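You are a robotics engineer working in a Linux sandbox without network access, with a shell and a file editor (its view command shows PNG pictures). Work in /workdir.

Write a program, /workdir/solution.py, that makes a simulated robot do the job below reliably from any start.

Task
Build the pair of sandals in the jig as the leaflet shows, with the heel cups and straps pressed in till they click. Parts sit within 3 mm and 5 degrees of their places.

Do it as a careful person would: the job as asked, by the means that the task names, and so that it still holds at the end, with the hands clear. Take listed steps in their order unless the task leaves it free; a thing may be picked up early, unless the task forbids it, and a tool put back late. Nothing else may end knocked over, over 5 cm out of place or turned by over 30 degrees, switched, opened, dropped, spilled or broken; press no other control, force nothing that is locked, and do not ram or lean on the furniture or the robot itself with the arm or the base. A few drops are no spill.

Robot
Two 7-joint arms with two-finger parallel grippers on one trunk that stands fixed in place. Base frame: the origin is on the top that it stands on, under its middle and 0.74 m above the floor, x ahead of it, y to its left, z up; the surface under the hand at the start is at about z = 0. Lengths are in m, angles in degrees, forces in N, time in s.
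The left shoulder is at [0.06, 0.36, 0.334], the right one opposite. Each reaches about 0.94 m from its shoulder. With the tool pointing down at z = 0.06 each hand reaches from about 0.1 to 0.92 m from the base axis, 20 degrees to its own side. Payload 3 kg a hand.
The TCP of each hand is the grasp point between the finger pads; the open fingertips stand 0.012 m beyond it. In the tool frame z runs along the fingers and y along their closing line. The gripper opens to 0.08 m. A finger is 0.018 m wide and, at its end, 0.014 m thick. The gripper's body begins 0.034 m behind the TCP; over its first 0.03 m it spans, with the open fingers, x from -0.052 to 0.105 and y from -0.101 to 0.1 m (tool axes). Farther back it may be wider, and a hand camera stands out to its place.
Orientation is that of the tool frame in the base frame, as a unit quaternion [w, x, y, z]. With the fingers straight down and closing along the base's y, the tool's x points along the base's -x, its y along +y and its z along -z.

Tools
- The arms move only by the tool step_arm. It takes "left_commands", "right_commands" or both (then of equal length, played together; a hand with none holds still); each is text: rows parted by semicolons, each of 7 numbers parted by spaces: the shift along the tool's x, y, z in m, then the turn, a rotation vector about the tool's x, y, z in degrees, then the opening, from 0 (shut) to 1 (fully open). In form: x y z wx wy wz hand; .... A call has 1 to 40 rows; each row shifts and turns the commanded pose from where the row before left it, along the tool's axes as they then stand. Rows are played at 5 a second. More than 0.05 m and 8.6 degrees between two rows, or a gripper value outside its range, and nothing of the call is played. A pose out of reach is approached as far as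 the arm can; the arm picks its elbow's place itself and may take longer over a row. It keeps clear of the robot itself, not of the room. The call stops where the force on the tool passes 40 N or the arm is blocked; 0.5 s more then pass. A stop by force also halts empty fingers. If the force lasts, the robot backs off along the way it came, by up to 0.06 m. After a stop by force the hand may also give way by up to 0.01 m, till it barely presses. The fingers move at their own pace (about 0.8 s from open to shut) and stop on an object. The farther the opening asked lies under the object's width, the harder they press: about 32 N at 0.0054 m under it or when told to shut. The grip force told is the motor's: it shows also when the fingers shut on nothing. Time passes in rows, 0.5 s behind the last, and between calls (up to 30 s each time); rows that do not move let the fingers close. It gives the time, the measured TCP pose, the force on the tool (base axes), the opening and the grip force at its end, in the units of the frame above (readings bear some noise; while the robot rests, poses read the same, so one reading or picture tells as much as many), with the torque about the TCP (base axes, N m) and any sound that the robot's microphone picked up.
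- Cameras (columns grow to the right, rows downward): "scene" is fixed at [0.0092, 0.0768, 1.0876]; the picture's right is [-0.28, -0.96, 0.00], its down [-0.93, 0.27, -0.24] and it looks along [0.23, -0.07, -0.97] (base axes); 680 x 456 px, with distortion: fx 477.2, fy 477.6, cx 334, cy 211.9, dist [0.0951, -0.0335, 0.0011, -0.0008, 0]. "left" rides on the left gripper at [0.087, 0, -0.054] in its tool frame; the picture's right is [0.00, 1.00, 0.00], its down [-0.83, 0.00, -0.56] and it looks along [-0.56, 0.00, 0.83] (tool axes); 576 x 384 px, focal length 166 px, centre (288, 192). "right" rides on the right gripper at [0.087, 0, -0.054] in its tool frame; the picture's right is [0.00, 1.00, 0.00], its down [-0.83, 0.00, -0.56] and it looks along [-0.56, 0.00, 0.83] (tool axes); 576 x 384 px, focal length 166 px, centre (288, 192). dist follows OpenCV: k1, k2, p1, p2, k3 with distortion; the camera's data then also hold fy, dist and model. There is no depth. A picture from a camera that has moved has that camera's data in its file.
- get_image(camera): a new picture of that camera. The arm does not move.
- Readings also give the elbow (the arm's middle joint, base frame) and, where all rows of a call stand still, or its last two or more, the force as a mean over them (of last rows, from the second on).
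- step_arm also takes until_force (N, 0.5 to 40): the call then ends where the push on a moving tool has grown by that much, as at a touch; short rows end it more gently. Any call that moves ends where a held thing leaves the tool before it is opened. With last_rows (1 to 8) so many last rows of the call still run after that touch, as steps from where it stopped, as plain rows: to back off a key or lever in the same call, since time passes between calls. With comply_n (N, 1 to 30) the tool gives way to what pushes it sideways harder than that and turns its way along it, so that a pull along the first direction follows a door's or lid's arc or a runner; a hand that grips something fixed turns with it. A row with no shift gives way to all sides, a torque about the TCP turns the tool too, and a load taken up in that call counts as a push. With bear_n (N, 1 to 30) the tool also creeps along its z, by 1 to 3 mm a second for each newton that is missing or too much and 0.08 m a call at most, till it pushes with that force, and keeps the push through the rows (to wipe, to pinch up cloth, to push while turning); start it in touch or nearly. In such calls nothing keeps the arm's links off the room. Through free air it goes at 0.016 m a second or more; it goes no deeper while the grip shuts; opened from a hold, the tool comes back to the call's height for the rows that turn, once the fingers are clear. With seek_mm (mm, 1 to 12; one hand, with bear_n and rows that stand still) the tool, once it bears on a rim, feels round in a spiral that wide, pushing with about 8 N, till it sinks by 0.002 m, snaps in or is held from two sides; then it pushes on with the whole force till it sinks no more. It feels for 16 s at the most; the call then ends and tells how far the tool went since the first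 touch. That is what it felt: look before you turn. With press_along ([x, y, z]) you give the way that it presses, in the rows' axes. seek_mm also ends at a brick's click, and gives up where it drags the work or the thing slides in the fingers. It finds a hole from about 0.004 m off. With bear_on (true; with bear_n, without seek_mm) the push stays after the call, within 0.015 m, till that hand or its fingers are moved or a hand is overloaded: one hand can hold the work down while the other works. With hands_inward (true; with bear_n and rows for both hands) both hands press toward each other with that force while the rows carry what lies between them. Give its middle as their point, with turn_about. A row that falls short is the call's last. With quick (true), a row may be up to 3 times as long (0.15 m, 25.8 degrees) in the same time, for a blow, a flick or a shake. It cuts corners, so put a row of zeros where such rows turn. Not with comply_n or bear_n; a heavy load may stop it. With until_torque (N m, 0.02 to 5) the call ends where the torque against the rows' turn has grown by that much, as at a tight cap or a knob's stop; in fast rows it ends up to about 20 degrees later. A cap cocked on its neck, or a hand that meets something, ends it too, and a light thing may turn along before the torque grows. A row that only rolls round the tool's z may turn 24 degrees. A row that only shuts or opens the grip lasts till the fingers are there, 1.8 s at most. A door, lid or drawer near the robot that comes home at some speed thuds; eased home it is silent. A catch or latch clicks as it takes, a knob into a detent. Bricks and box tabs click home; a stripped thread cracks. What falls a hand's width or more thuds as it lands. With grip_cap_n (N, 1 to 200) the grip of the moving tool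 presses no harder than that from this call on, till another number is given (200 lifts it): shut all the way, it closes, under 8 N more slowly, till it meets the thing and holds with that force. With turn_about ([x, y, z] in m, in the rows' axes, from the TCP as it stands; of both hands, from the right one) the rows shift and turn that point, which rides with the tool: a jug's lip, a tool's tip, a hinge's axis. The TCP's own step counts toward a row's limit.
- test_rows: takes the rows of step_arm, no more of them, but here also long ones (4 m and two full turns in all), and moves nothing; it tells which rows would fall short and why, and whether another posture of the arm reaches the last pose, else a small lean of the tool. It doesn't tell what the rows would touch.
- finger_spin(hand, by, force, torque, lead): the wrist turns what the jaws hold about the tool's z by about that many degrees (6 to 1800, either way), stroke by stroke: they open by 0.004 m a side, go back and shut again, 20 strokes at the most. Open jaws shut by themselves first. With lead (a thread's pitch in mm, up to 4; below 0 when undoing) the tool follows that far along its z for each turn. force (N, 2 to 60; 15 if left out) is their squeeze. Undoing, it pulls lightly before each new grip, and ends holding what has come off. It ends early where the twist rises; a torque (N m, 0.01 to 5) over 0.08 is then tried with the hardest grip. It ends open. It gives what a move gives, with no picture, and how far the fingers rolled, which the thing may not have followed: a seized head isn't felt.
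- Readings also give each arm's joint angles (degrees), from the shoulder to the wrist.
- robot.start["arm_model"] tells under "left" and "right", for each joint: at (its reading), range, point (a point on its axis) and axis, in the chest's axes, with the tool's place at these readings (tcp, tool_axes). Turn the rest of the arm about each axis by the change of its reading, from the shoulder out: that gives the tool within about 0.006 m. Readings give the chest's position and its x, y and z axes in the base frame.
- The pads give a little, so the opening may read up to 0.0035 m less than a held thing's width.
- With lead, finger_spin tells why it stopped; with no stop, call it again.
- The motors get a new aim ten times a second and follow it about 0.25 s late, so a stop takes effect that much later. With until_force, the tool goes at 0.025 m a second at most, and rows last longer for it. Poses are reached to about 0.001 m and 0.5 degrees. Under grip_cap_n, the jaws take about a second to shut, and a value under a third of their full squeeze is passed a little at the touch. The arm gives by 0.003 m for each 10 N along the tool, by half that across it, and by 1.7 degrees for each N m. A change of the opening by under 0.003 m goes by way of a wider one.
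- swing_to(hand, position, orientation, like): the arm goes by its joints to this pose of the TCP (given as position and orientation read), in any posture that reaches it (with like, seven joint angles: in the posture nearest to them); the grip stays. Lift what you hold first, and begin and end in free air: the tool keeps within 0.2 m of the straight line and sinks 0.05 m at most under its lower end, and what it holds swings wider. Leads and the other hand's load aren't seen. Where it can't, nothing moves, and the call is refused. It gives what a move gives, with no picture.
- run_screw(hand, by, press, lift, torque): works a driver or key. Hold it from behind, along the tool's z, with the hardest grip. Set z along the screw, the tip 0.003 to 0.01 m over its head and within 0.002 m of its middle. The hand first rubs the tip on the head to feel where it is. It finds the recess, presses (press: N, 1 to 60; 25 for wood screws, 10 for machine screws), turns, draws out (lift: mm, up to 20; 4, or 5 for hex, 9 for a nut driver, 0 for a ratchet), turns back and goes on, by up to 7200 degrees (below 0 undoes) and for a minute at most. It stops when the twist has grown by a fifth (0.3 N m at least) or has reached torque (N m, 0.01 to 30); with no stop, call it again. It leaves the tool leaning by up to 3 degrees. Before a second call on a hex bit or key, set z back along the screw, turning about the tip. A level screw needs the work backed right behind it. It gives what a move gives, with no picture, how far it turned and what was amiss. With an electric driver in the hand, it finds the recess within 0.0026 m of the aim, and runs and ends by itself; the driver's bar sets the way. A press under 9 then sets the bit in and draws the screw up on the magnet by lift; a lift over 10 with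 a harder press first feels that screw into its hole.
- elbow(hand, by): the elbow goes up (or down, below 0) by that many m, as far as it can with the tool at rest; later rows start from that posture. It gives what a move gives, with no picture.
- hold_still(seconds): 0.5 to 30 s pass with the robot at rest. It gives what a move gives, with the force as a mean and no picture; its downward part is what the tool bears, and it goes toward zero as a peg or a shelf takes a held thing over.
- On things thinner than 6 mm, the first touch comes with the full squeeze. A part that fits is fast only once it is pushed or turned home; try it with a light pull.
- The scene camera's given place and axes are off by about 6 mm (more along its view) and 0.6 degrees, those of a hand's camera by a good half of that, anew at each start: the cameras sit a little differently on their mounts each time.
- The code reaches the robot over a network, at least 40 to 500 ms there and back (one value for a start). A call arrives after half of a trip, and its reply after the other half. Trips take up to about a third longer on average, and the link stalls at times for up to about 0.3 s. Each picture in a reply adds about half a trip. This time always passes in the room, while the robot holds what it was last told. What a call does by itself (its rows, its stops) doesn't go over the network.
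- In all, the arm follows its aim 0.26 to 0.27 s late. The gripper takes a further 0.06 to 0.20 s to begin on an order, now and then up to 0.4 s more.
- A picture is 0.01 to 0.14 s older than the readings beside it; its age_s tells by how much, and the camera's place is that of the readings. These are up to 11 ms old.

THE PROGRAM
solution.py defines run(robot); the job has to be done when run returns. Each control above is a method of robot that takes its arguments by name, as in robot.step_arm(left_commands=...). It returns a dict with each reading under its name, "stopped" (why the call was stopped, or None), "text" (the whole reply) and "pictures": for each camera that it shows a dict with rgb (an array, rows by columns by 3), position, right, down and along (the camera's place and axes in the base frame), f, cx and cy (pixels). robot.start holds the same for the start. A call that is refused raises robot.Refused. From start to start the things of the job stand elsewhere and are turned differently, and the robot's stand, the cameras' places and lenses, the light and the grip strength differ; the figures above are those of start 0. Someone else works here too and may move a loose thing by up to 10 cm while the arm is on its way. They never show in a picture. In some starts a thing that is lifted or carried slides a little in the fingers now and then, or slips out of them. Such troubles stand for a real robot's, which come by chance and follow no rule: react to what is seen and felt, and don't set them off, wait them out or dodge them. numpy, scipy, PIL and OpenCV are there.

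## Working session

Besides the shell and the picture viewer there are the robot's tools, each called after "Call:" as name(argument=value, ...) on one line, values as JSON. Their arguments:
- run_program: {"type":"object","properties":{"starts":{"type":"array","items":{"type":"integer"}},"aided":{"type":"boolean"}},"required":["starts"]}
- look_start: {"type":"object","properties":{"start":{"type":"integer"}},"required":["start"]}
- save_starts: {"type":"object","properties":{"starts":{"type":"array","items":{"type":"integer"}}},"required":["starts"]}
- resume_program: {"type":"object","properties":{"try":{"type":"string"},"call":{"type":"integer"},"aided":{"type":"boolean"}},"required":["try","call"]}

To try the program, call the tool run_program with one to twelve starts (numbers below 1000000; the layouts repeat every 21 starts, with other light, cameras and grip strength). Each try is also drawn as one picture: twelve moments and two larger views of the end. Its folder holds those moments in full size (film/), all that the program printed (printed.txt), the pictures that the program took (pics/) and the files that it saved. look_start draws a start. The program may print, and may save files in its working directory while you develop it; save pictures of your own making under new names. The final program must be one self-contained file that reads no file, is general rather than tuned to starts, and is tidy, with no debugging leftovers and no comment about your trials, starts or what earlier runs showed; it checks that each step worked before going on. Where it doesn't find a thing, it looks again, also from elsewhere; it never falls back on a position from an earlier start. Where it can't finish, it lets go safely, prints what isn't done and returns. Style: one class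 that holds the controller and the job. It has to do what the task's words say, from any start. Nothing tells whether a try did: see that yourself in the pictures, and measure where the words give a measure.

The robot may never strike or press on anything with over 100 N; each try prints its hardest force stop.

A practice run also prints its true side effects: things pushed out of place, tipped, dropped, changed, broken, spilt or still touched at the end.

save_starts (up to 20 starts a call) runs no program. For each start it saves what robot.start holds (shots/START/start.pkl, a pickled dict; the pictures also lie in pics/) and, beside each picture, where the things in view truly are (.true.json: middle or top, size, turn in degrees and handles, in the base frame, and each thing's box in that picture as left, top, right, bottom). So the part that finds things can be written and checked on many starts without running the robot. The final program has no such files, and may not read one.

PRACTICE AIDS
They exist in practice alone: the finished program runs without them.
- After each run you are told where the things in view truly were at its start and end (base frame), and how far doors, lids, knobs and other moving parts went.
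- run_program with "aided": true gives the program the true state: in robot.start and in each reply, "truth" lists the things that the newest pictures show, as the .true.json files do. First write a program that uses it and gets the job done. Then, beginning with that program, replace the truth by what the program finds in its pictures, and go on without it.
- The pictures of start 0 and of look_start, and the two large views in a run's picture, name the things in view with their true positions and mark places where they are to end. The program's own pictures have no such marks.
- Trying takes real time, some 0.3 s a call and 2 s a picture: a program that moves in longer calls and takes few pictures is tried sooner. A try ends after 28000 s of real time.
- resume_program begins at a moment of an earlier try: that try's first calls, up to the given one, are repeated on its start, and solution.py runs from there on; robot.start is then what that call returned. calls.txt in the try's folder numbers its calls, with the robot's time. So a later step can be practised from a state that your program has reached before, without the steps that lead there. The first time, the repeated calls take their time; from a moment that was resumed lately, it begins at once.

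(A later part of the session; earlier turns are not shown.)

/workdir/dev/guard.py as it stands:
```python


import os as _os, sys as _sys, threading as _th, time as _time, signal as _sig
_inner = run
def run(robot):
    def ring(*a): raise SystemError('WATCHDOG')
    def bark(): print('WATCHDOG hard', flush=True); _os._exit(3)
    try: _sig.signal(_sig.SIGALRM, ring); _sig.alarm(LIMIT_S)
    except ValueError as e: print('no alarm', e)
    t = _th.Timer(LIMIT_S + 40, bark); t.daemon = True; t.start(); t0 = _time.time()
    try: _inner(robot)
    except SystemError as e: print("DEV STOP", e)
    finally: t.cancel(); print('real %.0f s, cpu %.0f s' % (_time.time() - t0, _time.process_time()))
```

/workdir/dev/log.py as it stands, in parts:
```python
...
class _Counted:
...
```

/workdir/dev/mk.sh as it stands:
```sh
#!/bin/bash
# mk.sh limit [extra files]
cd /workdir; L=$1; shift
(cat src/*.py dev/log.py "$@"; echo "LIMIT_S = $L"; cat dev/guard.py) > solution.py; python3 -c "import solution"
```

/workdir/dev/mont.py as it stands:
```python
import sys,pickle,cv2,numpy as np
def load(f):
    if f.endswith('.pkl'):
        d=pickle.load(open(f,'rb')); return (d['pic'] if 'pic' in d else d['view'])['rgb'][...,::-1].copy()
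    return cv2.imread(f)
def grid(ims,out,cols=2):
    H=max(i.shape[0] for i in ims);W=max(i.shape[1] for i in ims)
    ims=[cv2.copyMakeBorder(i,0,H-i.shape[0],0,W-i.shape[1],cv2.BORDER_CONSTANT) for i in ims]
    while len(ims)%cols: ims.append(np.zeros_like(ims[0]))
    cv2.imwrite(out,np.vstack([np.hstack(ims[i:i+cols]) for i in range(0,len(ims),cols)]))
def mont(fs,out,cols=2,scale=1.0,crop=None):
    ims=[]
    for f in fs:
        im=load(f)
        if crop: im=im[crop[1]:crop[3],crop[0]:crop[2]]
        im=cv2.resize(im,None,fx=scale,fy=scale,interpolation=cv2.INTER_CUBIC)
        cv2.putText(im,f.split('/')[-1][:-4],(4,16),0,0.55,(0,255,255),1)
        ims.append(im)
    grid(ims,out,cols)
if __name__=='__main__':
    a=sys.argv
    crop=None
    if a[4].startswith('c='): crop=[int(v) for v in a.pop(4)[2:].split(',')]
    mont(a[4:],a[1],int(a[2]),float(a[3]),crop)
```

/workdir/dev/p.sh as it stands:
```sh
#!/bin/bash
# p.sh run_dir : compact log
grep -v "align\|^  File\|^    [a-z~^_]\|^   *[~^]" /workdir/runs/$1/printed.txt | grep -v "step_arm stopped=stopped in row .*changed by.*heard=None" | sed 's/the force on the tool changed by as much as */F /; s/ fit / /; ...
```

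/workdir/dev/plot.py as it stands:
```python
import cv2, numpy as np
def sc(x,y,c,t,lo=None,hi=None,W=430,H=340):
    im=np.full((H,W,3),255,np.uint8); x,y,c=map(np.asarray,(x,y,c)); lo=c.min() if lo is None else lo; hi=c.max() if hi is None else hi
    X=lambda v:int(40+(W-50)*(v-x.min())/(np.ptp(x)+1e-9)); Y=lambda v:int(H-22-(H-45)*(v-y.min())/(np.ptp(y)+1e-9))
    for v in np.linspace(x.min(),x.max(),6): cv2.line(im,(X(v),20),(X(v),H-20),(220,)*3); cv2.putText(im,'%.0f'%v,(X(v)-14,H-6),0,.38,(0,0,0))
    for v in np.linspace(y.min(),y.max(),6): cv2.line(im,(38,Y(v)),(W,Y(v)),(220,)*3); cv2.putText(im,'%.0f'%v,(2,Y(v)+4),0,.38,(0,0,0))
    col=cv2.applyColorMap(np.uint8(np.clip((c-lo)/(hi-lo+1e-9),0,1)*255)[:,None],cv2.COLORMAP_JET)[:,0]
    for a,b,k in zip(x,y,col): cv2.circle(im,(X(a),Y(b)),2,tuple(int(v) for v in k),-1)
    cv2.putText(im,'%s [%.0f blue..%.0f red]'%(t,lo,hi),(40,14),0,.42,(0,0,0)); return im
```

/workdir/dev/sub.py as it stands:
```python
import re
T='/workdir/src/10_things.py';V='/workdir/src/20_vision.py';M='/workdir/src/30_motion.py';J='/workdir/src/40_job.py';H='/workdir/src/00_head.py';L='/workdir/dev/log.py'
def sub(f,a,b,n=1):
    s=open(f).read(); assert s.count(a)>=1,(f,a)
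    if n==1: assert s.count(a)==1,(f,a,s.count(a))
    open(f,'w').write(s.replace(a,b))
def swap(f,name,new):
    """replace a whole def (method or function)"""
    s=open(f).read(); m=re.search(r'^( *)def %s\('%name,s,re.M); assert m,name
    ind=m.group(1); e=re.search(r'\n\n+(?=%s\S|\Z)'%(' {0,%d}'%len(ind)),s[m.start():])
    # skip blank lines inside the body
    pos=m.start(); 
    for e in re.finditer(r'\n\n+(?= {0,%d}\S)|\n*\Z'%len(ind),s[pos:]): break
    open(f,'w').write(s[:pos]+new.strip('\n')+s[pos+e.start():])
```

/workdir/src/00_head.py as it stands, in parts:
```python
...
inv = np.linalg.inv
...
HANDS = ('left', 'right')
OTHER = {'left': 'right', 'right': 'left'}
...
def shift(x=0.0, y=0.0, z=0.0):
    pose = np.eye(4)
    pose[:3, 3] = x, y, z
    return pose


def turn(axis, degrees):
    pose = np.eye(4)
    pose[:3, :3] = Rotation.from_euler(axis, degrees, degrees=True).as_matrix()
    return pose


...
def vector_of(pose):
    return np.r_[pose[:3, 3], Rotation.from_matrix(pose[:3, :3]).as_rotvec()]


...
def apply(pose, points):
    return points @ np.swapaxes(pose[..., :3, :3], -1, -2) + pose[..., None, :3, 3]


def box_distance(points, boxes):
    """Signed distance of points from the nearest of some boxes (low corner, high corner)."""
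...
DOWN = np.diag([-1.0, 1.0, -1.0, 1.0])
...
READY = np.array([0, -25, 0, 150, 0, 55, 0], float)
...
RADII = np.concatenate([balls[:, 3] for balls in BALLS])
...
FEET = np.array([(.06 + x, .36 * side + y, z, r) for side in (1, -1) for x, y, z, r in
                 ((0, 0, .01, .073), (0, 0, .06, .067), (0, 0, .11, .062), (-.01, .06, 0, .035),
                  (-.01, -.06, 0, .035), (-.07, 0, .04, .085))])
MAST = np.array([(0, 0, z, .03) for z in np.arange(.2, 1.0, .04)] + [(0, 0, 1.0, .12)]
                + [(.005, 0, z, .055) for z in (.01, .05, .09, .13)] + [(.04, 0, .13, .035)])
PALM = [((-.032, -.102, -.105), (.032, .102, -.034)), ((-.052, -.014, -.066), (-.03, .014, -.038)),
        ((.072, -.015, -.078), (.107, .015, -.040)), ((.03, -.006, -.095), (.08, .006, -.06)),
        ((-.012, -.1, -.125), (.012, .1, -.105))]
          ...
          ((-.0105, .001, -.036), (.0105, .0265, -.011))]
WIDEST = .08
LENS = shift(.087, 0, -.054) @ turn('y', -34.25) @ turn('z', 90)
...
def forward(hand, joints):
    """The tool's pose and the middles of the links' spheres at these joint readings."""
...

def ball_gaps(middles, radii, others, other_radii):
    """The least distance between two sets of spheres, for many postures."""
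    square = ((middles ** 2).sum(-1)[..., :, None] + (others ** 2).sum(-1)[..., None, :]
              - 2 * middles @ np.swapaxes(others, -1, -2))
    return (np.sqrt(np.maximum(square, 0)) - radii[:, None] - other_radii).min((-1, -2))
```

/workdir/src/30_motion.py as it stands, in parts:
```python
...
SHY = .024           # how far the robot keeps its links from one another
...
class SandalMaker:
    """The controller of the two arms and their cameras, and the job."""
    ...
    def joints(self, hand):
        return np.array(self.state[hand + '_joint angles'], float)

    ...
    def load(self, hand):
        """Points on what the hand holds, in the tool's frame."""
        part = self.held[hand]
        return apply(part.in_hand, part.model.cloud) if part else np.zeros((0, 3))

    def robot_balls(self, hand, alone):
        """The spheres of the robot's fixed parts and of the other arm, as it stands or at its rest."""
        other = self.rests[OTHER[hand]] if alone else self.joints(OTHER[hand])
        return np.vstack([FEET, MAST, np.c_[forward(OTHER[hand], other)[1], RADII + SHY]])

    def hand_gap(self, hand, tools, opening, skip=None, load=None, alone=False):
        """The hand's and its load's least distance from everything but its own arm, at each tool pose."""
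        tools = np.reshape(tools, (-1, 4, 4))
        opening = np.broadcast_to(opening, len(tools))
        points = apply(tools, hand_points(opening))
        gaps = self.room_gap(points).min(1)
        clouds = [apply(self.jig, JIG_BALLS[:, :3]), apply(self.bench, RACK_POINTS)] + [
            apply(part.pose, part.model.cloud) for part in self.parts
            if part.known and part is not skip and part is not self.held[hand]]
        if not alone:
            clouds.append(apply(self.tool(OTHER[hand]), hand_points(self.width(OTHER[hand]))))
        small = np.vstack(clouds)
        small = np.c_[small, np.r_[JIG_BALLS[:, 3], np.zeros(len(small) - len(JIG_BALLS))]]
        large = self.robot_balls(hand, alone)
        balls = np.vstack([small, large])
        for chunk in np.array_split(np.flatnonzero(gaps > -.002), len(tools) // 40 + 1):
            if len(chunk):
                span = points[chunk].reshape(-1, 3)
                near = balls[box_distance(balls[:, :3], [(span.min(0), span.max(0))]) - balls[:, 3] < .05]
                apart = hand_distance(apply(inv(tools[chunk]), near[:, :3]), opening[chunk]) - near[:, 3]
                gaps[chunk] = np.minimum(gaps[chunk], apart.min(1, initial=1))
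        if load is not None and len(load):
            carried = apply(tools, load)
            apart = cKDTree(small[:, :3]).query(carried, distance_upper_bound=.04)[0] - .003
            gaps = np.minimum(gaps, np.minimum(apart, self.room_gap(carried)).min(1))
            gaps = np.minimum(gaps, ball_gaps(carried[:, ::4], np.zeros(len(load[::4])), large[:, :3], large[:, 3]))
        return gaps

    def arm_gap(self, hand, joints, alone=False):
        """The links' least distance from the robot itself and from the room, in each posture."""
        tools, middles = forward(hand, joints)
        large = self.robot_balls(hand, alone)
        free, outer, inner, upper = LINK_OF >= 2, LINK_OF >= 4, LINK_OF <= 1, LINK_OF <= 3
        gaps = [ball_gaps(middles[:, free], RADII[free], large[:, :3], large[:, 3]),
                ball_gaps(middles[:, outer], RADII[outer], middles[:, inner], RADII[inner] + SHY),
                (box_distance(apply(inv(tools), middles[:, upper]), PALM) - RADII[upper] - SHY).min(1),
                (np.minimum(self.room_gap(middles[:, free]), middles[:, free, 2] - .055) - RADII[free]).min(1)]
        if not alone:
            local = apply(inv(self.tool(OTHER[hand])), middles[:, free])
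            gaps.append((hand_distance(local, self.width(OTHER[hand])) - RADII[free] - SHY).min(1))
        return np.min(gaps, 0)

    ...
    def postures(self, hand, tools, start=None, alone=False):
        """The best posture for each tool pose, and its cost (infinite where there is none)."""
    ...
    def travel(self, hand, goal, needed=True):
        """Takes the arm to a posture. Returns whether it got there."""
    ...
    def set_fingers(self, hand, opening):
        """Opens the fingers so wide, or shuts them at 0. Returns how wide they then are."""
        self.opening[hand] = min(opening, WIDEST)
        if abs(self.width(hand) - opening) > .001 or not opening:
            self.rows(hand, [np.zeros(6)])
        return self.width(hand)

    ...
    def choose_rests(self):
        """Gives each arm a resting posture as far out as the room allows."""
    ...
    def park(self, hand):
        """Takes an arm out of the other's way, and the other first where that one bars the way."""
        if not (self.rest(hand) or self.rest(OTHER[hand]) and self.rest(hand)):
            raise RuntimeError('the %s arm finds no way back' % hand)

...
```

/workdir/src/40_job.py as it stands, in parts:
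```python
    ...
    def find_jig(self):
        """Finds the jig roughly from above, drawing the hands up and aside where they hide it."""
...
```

View /workdir/v/a.png

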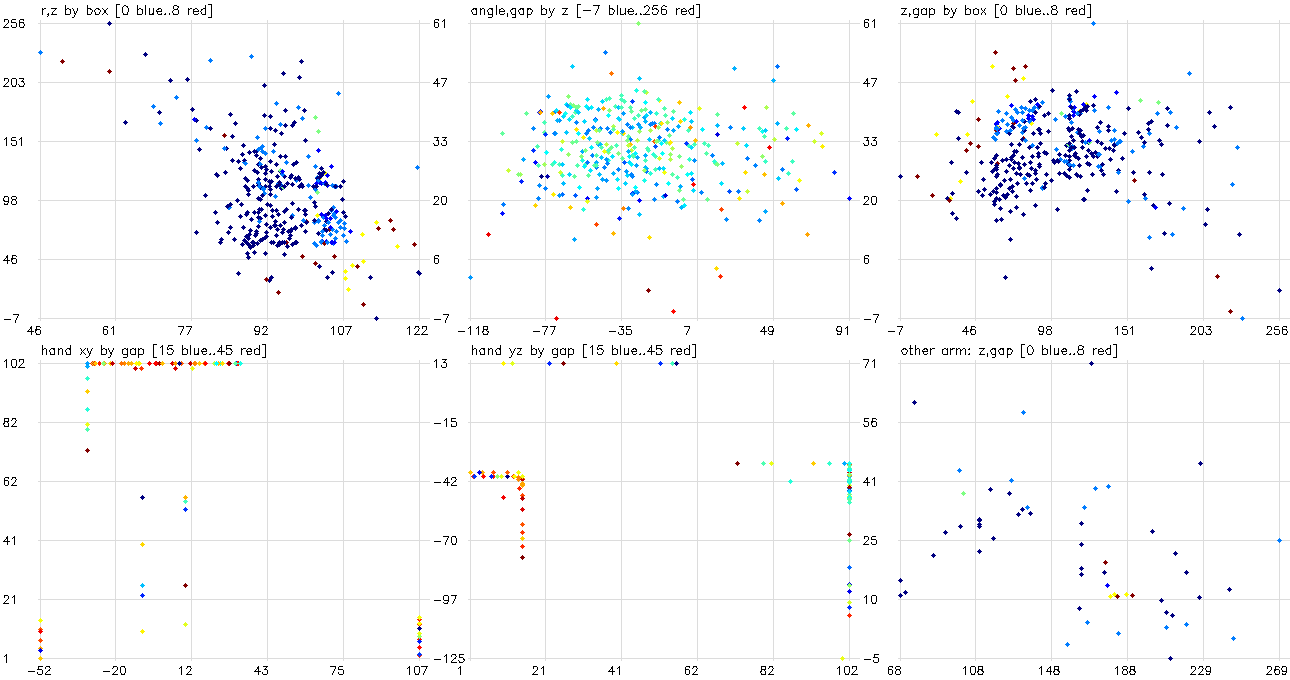

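```bash
cd /workdir; export OMP_NUM_THREADS=1 OPENBLAS_NUM_THREADS=1; cat > /tmp/t6.py <<'E'
exec(open('dev/off.py').read())
from plot import sc
from scipy.optimize import least_squares
D=pickle.load(open('/tmp/D.pkl','rb'))
d=[x for x in D if 'body' in x[3]]
T=np.array([x[1] for x in d]); F=np.array([x[0] for x in d]); OP=np.array([x[2]*.08 for x in d])
def model(p,full=False):
    y1,z1,r1,y2,z2,r2,x4,z4,r4,x5,z5,r5,r6,R0,R1,R2,zt,y3,r3=p/1e3
    S=np.array([(0,y1,z1,r1),(0,-y1,z1,r1),(0,y2,z2,r2),(0,-y2,z2,r2),(0,y3,-.06,r3),(0,-y3,-.06,r3),(x4,0,z4,r4),(x5,0,z5,r5),(0,.008,.005,r6),(0,-.008,.005,r6),(0,.013,-.025,r6+.004),(0,-.013,-.025,r6+.004),(0,0,-.14,.046)])
    P=np.tile(S[:,:3],(len(T),1,1)); P[:,8:12,1]+=np.array([1,-1,1,-1])*OP[:,None]/2
    W=apply(T,P); r=np.hypot(W[...,0]-.06,W[...,1]-F[:,None]); z=W[...,2]
    G=np.hypot(r,np.maximum(z-zt,0))-np.interp(z,(0,.06,.14),(R0,R1,R2))-S[:,3]
    k=G.argmin(1); i=np.arange(len(T))
    if full: return G.min(1)*1e3,k,z[i,k]*1e3,np.degrees(np.arctan2(W[i,k,1]-F,W[i,k,0]-.06))
    return np.r_[G.min(1)*1e3,(p-p0)*.15]
p0=np.array([80,-55,22,80,-105,20,90,-58,20,-38,-52,15,10,112,104,100,120,45,32.])
r=least_squares(model,p0,loss='cauchy',f_scale=2); print(r.x.round(1))
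g,k,z,a=model(r.x,True); print(np.percentile(g,[0,2,5,10,25,50,75,90,95,98,100]))
cv2.imwrite('v/a.png',np.hstack([sc(z,np.clip(g,-20,20),k,'z,gap by ball'),sc(a,np.clip(g,-20,20),z,'angle,gap by z'),sc(k,np.clip(g,-20,20),OP*1e3,'ball,gap by opening')]))
E
python3 /tmp/t6.py
```

```text
[  80.4  -52.2   21.8   99.  -102.9    3.4   91.5  -70.4   17.5  -28.5  -52.1   25.8   10.3  111.7  105.9  106.   126.6   43.4   28.8]
[-18.33 -10.02  -6.88  -4.1   -1.62  -0.03   1.42   3.     6.61  12.9   20.62]
```

View /workdir/v/a.png

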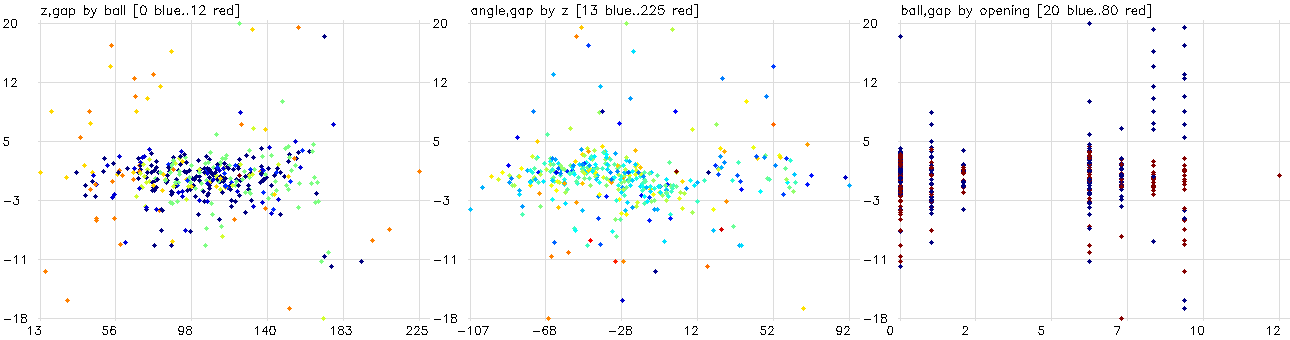

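```bash
cd /workdir; export OMP_NUM_THREADS=1 OPENBLAS_NUM_THREADS=1; cat > /tmp/t7.py <<'E'
exec(open('dev/off.py').read())
from scipy.optimize import least_squares
D=pickle.load(open('/tmp/D.pkl','rb'))
def balls(p):
    y1,z1,r1,y2,r2,x4,z4,r4,x5,r5,r6,y6,z6,y3,r3=p[:15]/1e3
    return np.array([(0,s*y,z,r) for s in (1,-1) for y,z,r in ((y1,z1,r1),(y2,-.1,r2),(y3,-.06,r3),(.04+y6,z6,r6),(.053,-.025,.014))]+[(x4,0,z4,r4),(x5,0,-.052,r5)])
def feet(p,f): return np.array([(.06,f,z/1e3,r/1e3) for z,r in ((0,p[15]),(45,p[16]),(85,p[16]),(p[17],p[16]))])
def G(p,d):
    S=balls(p); return np.array([ball_gaps(apply(x[1],S[:,:3])[None],S[:,3],feet(p,x[0])[:,:3],feet(p,x[0])[:,3])[0] for x in d])*1e3
d=[x for x in D if 'body' in x[3]]
p0=np.array([80,-52,22,85,17,91,-68,18,-29,26,10,8,4,43,29,112,107,126.])
r=least_squares(lambda p:np.r_[G(p,d),(p-p0)*.4],p0,loss='cauchy',f_scale=2); print(r.x.round(1)); p=r.x
print(np.percentile(G(p,d),[0,2,5,10,25,50,75,90,95,98,100]))
print(balls(p)*1e3)
o=[x for x in D if 'other' in x[3]]; S=balls(p); m=forward('left',READY+[-15,0,0,0,0,0,0])[1]
g=np.array([ball_gaps(apply(x[1],S[:,:3])[None],S[:,3],m,RADII)[0] for x in o])*1e3
print(np.c_[g,G(p,o)][np.argsort(g)].T.round())
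g=np.array([ball_gaps(apply(x[1],S[:,:3])[None],S[:,3],m,RADII)[0] for x in d if x[0]>0])*1e3; print(np.sort(g)[:20].round())
E
python3 /tmp/t7.py
```

```text
[ 81.  -53.2  21.9  93.8   8.6  92.  -69.3  17.5 -28.   26.5  12.5   9.6   0.5  42.7  27.7 110.4 106.1 120.7]
[-16.3   -9.24  -6.57  -3.61  -1.75  -0.01   1.32   2.55   3.27   4.41  20.54]
[[   0.     80.95  -53.22   21.89]
 [   0.     93.81 -100.      8.64]
 [   0.     42.7   -60.     27.71]
 [   0.     49.58    0.45   12.51]
 [   0.     53.    -25.     14.  ]
 [   0.    -80.95  -53.22   21.89]
 [   0.    -93.81 -100.      8.64]
 [   0.    -42.7   -60.     27.71]
 [   0.    -49.58    0.45   12.51]
 [   0.    -53.    -25.     14.  ]
 [  91.96    0.    -69.28   17.51]
 [ -28.02    0.    -52.     26.46]]
[[  2.   5.   6.   9.  11.  11.  13.  13.  14.  14.  14.  14.  15.  15.  15.  15.  16.  18.  20.  20.  22.  23.  24.  24.  25.  27.  30.  34.  38.  41.  43.  45.  46.
   46.  47.  47.  48.  50.  51.  51.  51.  52.  54.  55.  55.  56.  59.  60.  60.  60.  62.  66.  69.  70.  70.  72.  91. 101.]
 [ -6.  -3.  11.   1. -10. -20.  -6.  13. -16. -11. -15. -12. -16.  57. -12.  20.  16.  -8.  -7. -11.  10.  10.  12.  -4.  -9.  -2.  32.  -3.  -4.   3.   2.   3.   3.
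    3.  -8.  -2.   5.  -8.   4.   4.   1.  -3.   1.   3.   1.  -1.  -0.   7.   5.  14.   3.  11.   8.   3.   3.   5.  54.  37.]]
[ 7. 17. 19. 25. 26. 27. 28. 29. 35. 36. 38. 39. 39. 40. 42. 43. 43. 44. 44. 44.]
```

```bash
cd /workdir; cat > /tmp/e.py <<'E'
exec(open('dev/sub.py').read())
sub(H,"MAST = np.array(","""SHY_FEET = np.array([(.06, .36 * side, z, r) for side in (1, -1) for z, r in      # what the robot keeps out of
                     ((0, .113), (.045, .109), (.085, .109), (.121, .109))])
MAST = np.array(""")
sub(H,"WIDEST = .08","""HAND_BALLS = np.array([(.092, 0, -.069, .018), (-.028, 0, -.052, .027)] + [
    (0, side * y, z, r) for y, z, r in ((.081, -.053, .022), (.043, -.06, .028), (.088, -.1, .014),
                                        (.01, 0, .013), (.013, -.025, .014)) for side in (1, -1)])
WIDEST = .08""")
sub(H,"def ball_gaps(",'''def hand_balls(opening):
    """The middles of the spheres that fill the hand; the last four ride on the fingers."""
    spread = np.zeros((len(HAND_BALLS), 3))
    spread[-4:, 1] = .5, -.5, .5, -.5
    return HAND_BALLS[:, :3] + spread * np.asarray(opening)[..., None, None]


def ball_gaps(''')
swap(M,'robot_balls','''
    def robot_balls(self, hand, alone):
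        """The spheres of the fixed parts and the other arm (as it stands or at rest), true and as the robot shuns them."""
        links = forward(OTHER[hand], self.rests[OTHER[hand]] if alone else self.joints(OTHER[hand]))[1]
        return np.vstack([FEET, MAST, np.c_[links, RADII]]), np.vstack([SHY_FEET, MAST, np.c_[links, RADII + SHY]])
''')
sub(M,"""        large = self.robot_balls(hand, alone)
        balls = np.vstack([small, large])
""","""        large, shunned = self.robot_balls(hand, alone)
        balls = np.vstack([small, large])
        gaps = np.minimum(gaps, ball_gaps(apply(tools, hand_balls(opening)), HAND_BALLS[:, 3],
                                          shunned[:, :3], shunned[:, 3]))
""")
sub(M,"""        large = self.robot_balls(hand, alone)
        free,""","""        shunned = self.robot_balls(hand, alone)[1]
        free,""")
sub(M,"ball_gaps(middles[:, free], RADII[free], large[:, :3], large[:, 3]),","ball_gaps(middles[:, free], RADII[free], shunned[:, :3], shunned[:, 3]),")
sub(M,"(box_distance(apply(inv(tools), middles[:, upper]), PALM) - RADII[upper] - SHY).min(1),","ball_gaps(apply(tools, HAND_BALLS[:, :3]), HAND_BALLS[:, 3], middles[:, upper], RADII[upper] + SHY),")
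E
python3 /tmp/e.py; cat > dev/x3.py <<'E'


def run(robot):
    import re
    s = SandalMaker(_Counted(robot)); s.find_jig(); s.choose_rests()
    for h in HANDS: s.park(h)
    rng = np.random.default_rng(0); h = 'right'
    q, c = s.postures(h, shift(.3, -.3, .16) @ DOWN); s.travel(h, q[0])
    for op in (.08, .02):
        s.set_fingers(h, op)
        for ang, tilt, yaw in ((0, 50, 90), (30, 55, -90), (-30, 50, 60), (20, 45, 110)):
            d = np.array([np.cos(np.radians(ang)), np.sin(np.radians(ang)), 0])
            R = turn('z', ang) @ turn('y', tilt) @ turn('z', yaw) @ DOWN
            line = np.array([shift(*(np.array([.06, -.36, .04]) + d * r)) @ R for r in np.arange(.2, .09, -.003)])
            way = [s.aim[h], shift(.08, 0, .08) @ line[0]] + list(line)
            text = ';'.join(' '.join('%.5f' % v for v in (*st[:3], *np.degrees(st[3:]), op / .08)) for st in [vector_of(inv(x) @ y) for x, y in zip(way, way[1:])])
            r = robot.test_rows(right_commands=text)['text']
            g = ball_gaps(apply(line, hand_balls(op)), HAND_BALLS[:, 3], SHY_FEET[:, :3], SHY_FEET[:, 3])
            print(op, ang, 'model row', np.argmax(g < 0) + 2, r[r.find('('):])
E
dev/mk.sh 300 dev/x3.py
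```

```text
(no output)
```

Call:
run_program(starts=[6], aided=true)

```text
start 6: the program ran to its end; ended at 29 s after 17 calls; force stops 0; side effects: none; picture: runs/029_start6/film.png
truly, at the start (base frame, m): left sandal outsole middle [0.412, 0.365, 0.02], turned 0.0 degrees; left sandal midsole middle [0.412, 0.17, 0.022], turned 0.0 degrees; left sandal footbed middle [0.412, 0.268, 0.02], turned 0.0 degrees; heel cushion middle [0.252, 0.145, 0.021], turned -90.0 degrees; right sandal outsole middle [0.412, -0.385, 0.02], turned 0.0 degrees; right sandal midsole middle [0.412, -0.19, 0.022], turned 0.0 degrees; right sandal footbed middle [0.412, -0.288, 0.02], turned 0.0 degrees; heel cushion middle [0.252, -0.165, 0.021], turned -90.0 degrees; heel cup middle [0.186, 0.309, 0.025], turned -50.0 degrees; instep strap middle [0.202, 0.019, 0.03], turned 178.0 degrees; toe strap middle [0.185, 0.146, 0.024], turned -131.0 degrees; heel cup middle [0.182, -0.176, 0.025], turned -149.0 degrees; instep strap middle [0.325, -0.489, 0.01], turned 105.0 degrees; sandal leaflet middle [0.637, -0.01, 0.133], turned -90.0 degrees; sandal jig middle [0.367, -0.01, 0.03], turned -90.0 degrees; sandal board middle [0.367, -0.01, 0.015], turned -90.0 degrees
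truly, at the end (base frame, m): left sandal outsole middle [0.412, 0.365, 0.02], turned 0.0 degrees; left sandal midsole middle [0.412, 0.17, 0.022], turned 0.0 degrees; left sandal footbed middle [0.412, 0.268, 0.02], turned 0.0 degrees; heel cushion middle [0.252, 0.145, 0.021], turned -90.0 degrees; right sandal outsole middle [0.412, -0.385, 0.02], turned 0.0 degrees; right sandal midsole middle [0.412, -0.19, 0.022], turned 0.0 degrees; right sandal footbed middle [0.412, -0.288, 0.02], turned 0.0 degrees; heel cushion middle [0.252, -0.165, 0.021], turned -90.0 degrees; heel cup middle [0.186, 0.309, 0.025], turned -50.0 degrees; instep strap middle [0.202, 0.019, 0.03], turned 178.0 degrees; toe strap middle [0.185, 0.146, 0.024], turned -131.0 degrees; heel cup middle [0.182, -0.176, 0.025], turned -149.0 degrees; instep strap middle [0.325, -0.489, 0.01], turned 105.0 degrees; white sock tub middle [0.267, 0.683, 0.023], turned -90.0 degrees
   12 c3  jig 0.8257 [ 0.3671 -0.0146  0.0005  0.     -0.0001  0.0024]
0.08 0 model row 18 (row 1: joint 6 at its end (1 is at the shoulder); short by 1.154 m and 142.0 degrees; no clear posture reaches the last pose from here)
0.08 30 model row 19 (row 1: joint 6 at its end (1 is at the shoulder); short by 1.151 m and 150.0 degrees; no clear posture reaches the last pose from here)
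0.08 -30 model row 20 (row 1: joint 6 at its end (1 is at the shoulder); short by 1.154 m and 142.0 degrees; no clear posture reaches the last pose from here)
0.08 20 model row 18 (row 1: joint 6 at its end (1 is at the shoulder); short by 1.15 m and 145.0 degrees; no clear posture reaches the last pose from here)
0.02 0 model row 22 (row 1: joint 6 at its end (1 is at the shoulder); short by 1.154 m and 142.0 degrees; no clear posture reaches the last pose from here)
0.02 30 model row 25 (row 1: joint 6 at its end (1 is at the shoulder); short by 1.151 m and 150.0 degrees; no clear posture reaches the last pose from here)
0.02 -30 model row 25 (row 1: joint 6 at its end (1 is at the shoulder); short by 1.154 m and 142.0 degrees; no clear posture reaches the last pose from here)
0.02 20 model row 21 (row 1: joint 6 at its end (1 is at the shoulder); short by 1.15 m and 145.0 degrees; no clear posture reaches the last pose from here)
real 26 s, cpu 8 s
```

```bash
cd /workdir; python3 - <<'E'
s=open('dev/x3.py').read()
s=s.replace("shift(.3, -.3, .16)","shift(.25, .1, .16)").replace("((0, 50, 90), (30, 55, -90), (-30, 50, 60), (20, 45, 110))","((-70, 50, 90), (-50, 55, 90), (-60, 50, 60), (-40, 45, 110), (-80, 50, 20))").replace("[.06, -.36, .04]","[.06, .36, .04]").replace("shift(.08, 0, .08)","shift(.03, -.05, .05)")
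open('dev/x3.py','w').write(s)
E
dev/mk.sh 300 dev/x3.py
```

```text
(no output)
```

Call:
run_program(starts=[6], aided=true)

```text
start 6: the program ran to its end; ended at 26 s after 17 calls; force stops 0; side effects: none; picture: runs/030_start6/film.png
truly, at the start (base frame, m): left sandal outsole middle [0.412, 0.365, 0.02], turned 0.0 degrees; left sandal midsole middle [0.412, 0.17, 0.022], turned 0.0 degrees; left sandal footbed middle [0.412, 0.268, 0.02], turned 0.0 degrees; heel cushion middle [0.252, 0.145, 0.021], turned -90.0 degrees; right sandal outsole middle [0.412, -0.385, 0.02], turned 0.0 degrees; right sandal midsole middle [0.412, -0.19, 0.022], turned 0.0 degrees; right sandal footbed middle [0.412, -0.288, 0.02], turned 0.0 degrees; heel cushion middle [0.252, -0.165, 0.021], turned -90.0 degrees; heel cup middle [0.186, 0.309, 0.025], turned -50.0 degrees; instep strap middle [0.202, 0.019, 0.03], turned 178.0 degrees; toe strap middle [0.185, 0.146, 0.024], turned -131.0 degrees; heel cup middle [0.182, -0.176, 0.025], turned -149.0 degrees; instep strap middle [0.325, -0.489, 0.01], turned 105.0 degrees; sandal leaflet middle [0.637, -0.01, 0.133], turned -90.0 degrees; sandal jig middle [0.367, -0.01, 0.03], turned -90.0 degrees; sandal board middle [0.367, -0.01, 0.015], turned -90.0 degrees
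truly, at the end (base frame, m): left sandal outsole middle [0.412, 0.365, 0.02], turned 0.0 degrees; left sandal midsole middle [0.412, 0.17, 0.022], turned 0.0 degrees; left sandal footbed middle [0.412, 0.268, 0.02], turned 0.0 degrees; heel cushion middle [0.252, 0.145, 0.021], turned -90.0 degrees; right sandal outsole middle [0.412, -0.385, 0.02], turned 0.0 degrees; right sandal midsole middle [0.412, -0.19, 0.022], turned 0.0 degrees; right sandal footbed middle [0.412, -0.288, 0.02], turned 0.0 degrees; heel cushion middle [0.252, -0.165, 0.021], turned -90.0 degrees; heel cup middle [0.186, 0.309, 0.025], turned -50.0 degrees; instep strap middle [0.202, 0.019, 0.03], turned 178.0 degrees; toe strap middle [0.185, 0.146, 0.024], turned -131.0 degrees; heel cup middle [0.182, -0.176, 0.025], turned -149.0 degrees; instep strap middle [0.325, -0.489, 0.01], turned 105.0 degrees; sandal board middle [0.367, -0.01, 0.015], turned -90.0 degrees; sandal jig middle [0.367, -0.01, 0.03], turned -90.0 degrees; white sock tub middle [0.267, 0.683, 0.023], turned -90.0 degrees
   12 c3  jig 0.8196 [ 0.3671 -0.0146  0.0005  0.     -0.      0.0022]
0.08 -70 model row 18 (row 21: the arm would meet the robot's body; short by 0.006 m and 0.0 degrees; no clear posture reaches the last pose from here)
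0.08 -50 model row 19 (row 21: the arm would meet the robot's body; short by 0.004 m and 0.0 degrees; no clear posture reaches the last pose from here)
0.08 -60 model row 20 (row 21: the arm would meet the robot's body; short by 0.003 m and 0.0 degrees; no clear posture reaches the last pose from here)
0.08 -40 model row 18 (row 20: the arm would meet the robot's body; short by 0.005 m and 0.0 degrees; no clear posture reaches the last pose from here)
0.08 -80 model row 28 (row 29: the arm would meet the robot's body; short by 0.005 m and 0.0 degrees; no clear posture reaches the last pose from here)
0.02 -70 model row 22 (row 24: the arm would meet the robot's body; short by 0.003 m and 0.0 degrees; no clear posture reaches the last pose from here)
0.02 -50 model row 25 (row 27: the arm would meet the robot's body; short by 0.006 m and 0.0 degrees; no clear posture reaches the last pose from here)
0.02 -60 model row 25 (row 26: the arm would meet the robot's body; short by 0.003 m and 0.0 degrees; no clear posture reaches the last pose from here)
0.02 -40 model row 21 (row 22: the arm would meet the robot's body; short by 0.003 m and 0.0 degrees; no clear posture reaches the last pose from here)
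0.02 -80 model row 28 (row 29: the arm would meet the robot's body; short by 0.005 m and 0.0 degrees; no clear posture reaches the last pose from here)
real 24 s, cpu 8 s
```

```bash
cd /workdir; dev/p.sh 026_start19 180 | sed -n '/==== right heel/,/==== left toe/p'; dev/p.sh 026_start19 180 | sed -n '/==== left outsole/,+5p'
```

```text
==== right heel cup from call 291
 500 c297 f067 right heel cup 0.7294 doubt 0.4787 moved 0.917 [-94.5 -454. 18. 0.1 0.3 89.1]
 500 c297 pick plan right 215 164.5 onward 46.2 width 0.006583 tool z [-0.0062 -0.0019 -1. ]
 509 c302 f068 right heel cup 0.6343 doubt 0.7143 moved 0.4935 [-94.4 -453.8 17.8 -0.2 0.5 89. ]
 515 c305 gripped right 0.0063 0.006583 [-0.0004 -0.0006 0.0016 -0.0021 -0.0023 -0.0043] [0.1, -1.2, 2.6]
 519 c308 f069 right heel cup 0.7864 doubt 0.626 moved 2.288 [-94.2 -452.9 81.7 -0.3 -0.2 87.6]
 refused c310 swing_to it found no way there; nothing moved [24. -9. -3. 158. -87. -9. 69.]
 535 c319 f070 right heel cup 0.7029 doubt 0.5869 moved 1.596 [-67.2 -51.4 77.7 -0.4 0.2 0.4]
 535 c319 f071 right footbed 0.9052 doubt 0.3495 moved 0.6461 [0.2 -52.8 35.8 -0.1 0.2 -0. ]
 539 c322 f072 right heel cup 0.6422 doubt 0.6311 moved 0.6305 [-65.8 -52.2 62.5 -0. 0.3 -0.3]
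 539 c322 f073 right footbed 0.9001 doubt 0.351 moved 0.4181 [0.6 -53. 35.7 -0.1 0.1 -0. ]
 c323 step_arm stopped=row 11 (right hand): F heard=S
 545 c323 lowered row 11 (right hand) 0.9252 [-0.5622 -0.3096] [-0.2, 0.7, -0.4] S
 c324 step_arm stopped=row 2 (right hand): the force on the tool passed its limit at 40 heard=None
 546 c324 pushed row 2 (right hand): 0.6205 [-1.5, 1.5, -0.1] S
 549 c328 f074 right heel cup 0.5966 doubt 0.4482 moved 0.3902 [-65.5 -52.6 40.7 -0.1 0.1 0. ]
The right heel cup is in place.
==== left heel cup from call 328
 562 c335 f075 left heel cup 0.7249 doubt 0.4585 moved 1.163 [-114.5 229.8 28.6 -0.6 0.2 0.3]
 562 c335 pick plan right 42 69.2 onward 24.21 width 0.0453 tool z [-0.2634 -0.0105 -0.9646]
 572 c340 f076 left heel cup 0.6267 doubt 0.7076 moved 0.6682 [-114.2 229.6 28.2 -0.5 0.2 -0.1]
 578 c343 gripped right 0.045 0.0453 [-0.0005 0.0006 0.0005 -0.001 -0.0011 0.0006] [1.1, 0.3, 0.1]
 583 c346 f077 left heel cup 0.7546 doubt 0.5312 moved 1.209 [-115. 230.6 92.7 -0. -0.1 0.4]
 590 c352 f078 left heel cup 0.4718 doubt 0.6302 moved 0.7688 [-65.1 51.4 77. 0.1 0. 0.7]
 590 c352 f079 left heel cup 0.3448 doubt 0.913 moved 53.83 [-46.9 52.5 81.5 -3.7 -88.1 17.2]
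 596 c355 f080 left heel cup 0.6175 doubt 0.6624 moved 0.6559 [-64.9 51.6 76.5 0.3 0.2 0.5]
Trying again: the heel cup has moved in the fingers.
 measure:1534 <- place:1557 <- complete:1678
 605 c361 f081 left heel cup 0.5702 doubt 0.6065 moved 0.2406 [-65.2 51.8 77.3 0.2 -0.2 0.7]
 605 c361 f082 left footbed 0.8298 doubt 0.4667 moved 0.4598 [0.9 53. 35.5 -0.1 0.1 0.2]
 608 c364 f083 left heel cup 0.5993 doubt 0.5649 moved 0.598 [-64.6 52.1 62.3 -0.4 0.1 0.1]
 608 c364 f084 left footbed 0.7886 doubt 0.558 moved 0.5943 [1.4 53.2 35.5 -0.1 0.1 0.3]
 612 c365 lowered None 1.959 [-0.4525 0.0485] [2.7, -0.3, 2.2] S
 c366 step_arm stopped=row 6 (right hand): F heard=S
 615 c366 pushed row 6 (right hand): -0.614 [1.0, 0.2, 1.4] S
 618 c370 f085 left heel cup 0.5387 doubt 0.4259 moved 0.9945 [-65.4 51.5 40.6 -0.1 0.1 0.3]
 618 c370 f086 left heel cup 0.5501 doubt 0.6335 moved 1.118 [-65.5 51.5 40.7 0.2 0.3 0.3]
 632 c376 f087 left heel cup 0.5304 doubt 0.6633 moved 2.349 [-65.2 52.1 41.2 0. -1.4 -1.6]
The left heel cup is in place.
==== left instep strap from call 376
 641 c381 f088 left instep strap 0.7661 doubt 0.3114 moved 8.751 [-154. 125. 15. -19.8 -92. -35.1]
 641 c381 pick plan right 505 263.2 onward inf width 0.004751 tool z [-0.1255 0.1655 -0.9782]
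 658 c387 f089 left instep strap 0.8729 doubt 0.5132 moved 0.7304 [-153.9 124.7 14.7 -19.9 -92.5 -34.8]
 663 c390 gripped right 0.0047 0.004751 [-0.0005 -0.0003 -0.0004 0.0039 0.0014 0.0012] [-0.6, 0.5, 2.8]
 668 c393 f090 left instep strap 0.867 doubt 0.5675 moved 1.276 [-154.1 124.7 77.5 -20.3 -92.4 -35. ]
 668 c393 offers 198 135.8
 680 c398 f091 left instep strap 0.7718 doubt 0.2628 moved 0.3861 [25.3 73.5 168.3 -59.1 -15.5 -74.5]
 680 c398 pick plan left 199 58.13 onward 23.71 width 0.02 tool z [-0.5815 -0.7017 -0.4118]
 693 c403 f092 left instep strap 0.818 doubt 0.3965 moved 0.7299 [25.4 73.9 168.2 -59.2 -16.1 -74. ]
 699 c406 gripped left 0.0193 0.02 [-0. -0.0002 0.0004 0.004 0.0054 0.0018] [0.0, -3.2, 2.2]
 702 c409 f093 left instep strap 0.8713 doubt 1.273 moved 2.349 [24.7 74.8 165.6 -58. -17. -74.4]
 722 c419 f094 left instep strap 0.7724 doubt 0.9918 moved 2.816 [11.2 57.8 75.9 -0.4 1.7 -179.2]
 722 c419 f095 left footbed 0.8191 doubt 0.4264 moved 0.6627 [1.1 52.8 35.3 -0.1 0. 0.2]
 725 c422 f096 left instep strap 0.7501 doubt 1.506 moved 0.6046 [12.1 56.6 61.7 0.3 0.6 -179.6]
 725 c422 f097 left footbed 0.8154 doubt 0.3995 moved 0.394 [1. 53. 35.2 -0.1 -0. 0.1]
 c423 step_arm stopped=row 11 (left hand): F heard=S
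 730 c423 lowered row 11 (left hand): 1.269 [0.429 -0.4609] [-0.6, -1.1, -0.4] S
 733 c424 pushed row 6 (left hand): 1.067 [-0.7, 1.1, 1.2] S
 736 c428 f098 left instep strap 0.7321 doubt 0.5081 moved 0.8794 [12.6 56.9 40.7 -0. -0.1 -180. ]
The left instep strap is in place.
==== right instep strap from call 428
 749 c435 f099 right instep strap 0.8126 doubt 0.4236 moved 1.487 [-196.3 -95.3 10.1 62.1 73.1 -63.2]
 749 c435 pick plan left 538 964 onward inf width 0.004733 tool z [-0.0062 -0.0099 -0.9999]
 768 c442 f100 right instep strap 0.8574 doubt 0.4966 moved 1.402 [-197.3 -95.2 9.6 62.4 73.2 -63.2]
 773 c445 gripped left 0.0047 0.004733 [-0.0006 -0.0008 -0.0001 -0.002 -0.0012 -0.0024] [-1.3, -0.1, 0.5]
 777 c448 f101 right instep strap 0.8501 doubt 0.489 moved 0.7146 [-197.8 -93.9 74. 62.1 73.7 -62.6]
 777 c448 offers 0 None
Trying again: the instep strap could not be handed over.
 offer:1503 <- complete:1680
 809 c461 f102 right instep strap 0.8447 doubt 0.2967 moved 1.546 [36.1 -229.3 19.3 -2.9 89.8 2.9]
 809 c461 pick plan left 430 255.9 onward inf width 0.0037 tool z [0.26 -0.0164 -0.9655]
 830 c468 f103 right instep strap 0.8807 doubt 0.484 moved 0.9351 [36. -228.6 18.9 -3.1 89.8 2.8]
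 837 c473 gripped left 0.0033 0.0037 [-0. 0.0002 -0.0011 -0.001 -0.0035 -0.0048] [-0.1, -0.6, 1.2]
 841 c476 f104 right instep strap 0.7995 doubt 0.5965 moved 1.43 [35.4 -227.9 82.4 -2.6 88.7 2.8]
 841 c476 offers 186 118.3
 852 c480 f105 right instep strap 0.7258 doubt 0.3382 moved 2.236 [16.8 -60.6 179. 64.3 70.5 -62.4]
 852 c480 pick plan right 173 67.3 onward 20.88 width 0.02 tool z [-0.3826 0.9236 -0.0223]
 865 c485 f106 right instep strap 0.7809 doubt 0.4514 moved 0.1283 [16.9 -60.6 179. 64.4 70.6 -62.4]
 872 c489 gripped right 0.0196 0.02 [0.0001 0.0005 -0.0005 0.0014 -0.0022 0.0037] [-0.5, -0.5, 1.4]
 875 c492 f107 right instep strap 0.8464 doubt 1.404 moved 1.737 [17.7 -59.4 178.4 64.7 70.5 -61.4]
 896 c504 f108 right instep strap 0.761 doubt 1.088 moved 1.093 [10.6 -57.4 76.9 -0.3 0.1 0.1]
 896 c504 f109 right footbed 0.8418 doubt 0.4207 moved 0.8003 [0.5 -52.8 35.7 -0. 0.1 0.4]
 900 c507 f110 right instep strap 0.7766 doubt 1.351 moved 0.8137 [10.9 -56.7 61.7 -0.2 -0. 0.2]
 900 c507 f111 right footbed 0.8463 doubt 0.4126 moved 0.3079 [0.4 -52.6 35.8 -0. 0.1 0.3]
 904 c508 lowered None 1.158 [0.2632 -0.1098] [0.7, -1.5, 2.7] S
 c509 step_arm stopped=row 6 (right hand): F heard=S
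 906 c509 pushed row 6 (right hand): 0.1576 [-1.4, 0.1, 0.0] S
 910 c513 f112 right instep strap 0.7502 doubt 0.4995 moved 0.4272 [11.6 -56.3 41.1 -0. 0.1 0.1]
The right instep strap is in place.
==== left toe strap from call 513
==== left outsole from call 50
 94 c50 pick plan right 0 102.4 onward 52.87 width 0.04992 tool z [-0.0082 0.0459 -0.9989]
Trying again: the right arm found no way to its goal.
 travel:1073 <- pick:1434 <- complete:1691
 94 c50 pick plan right 2 116.8 onward 40.85 width 0.04992 tool z [-0.0082 0.0459 -0.9989]
 131 c55 f016 left outsole 0.8308 doubt 0.4382 moved 1.905 [46.8 375. 15.3 1.9 -0.2 -0.3]
```

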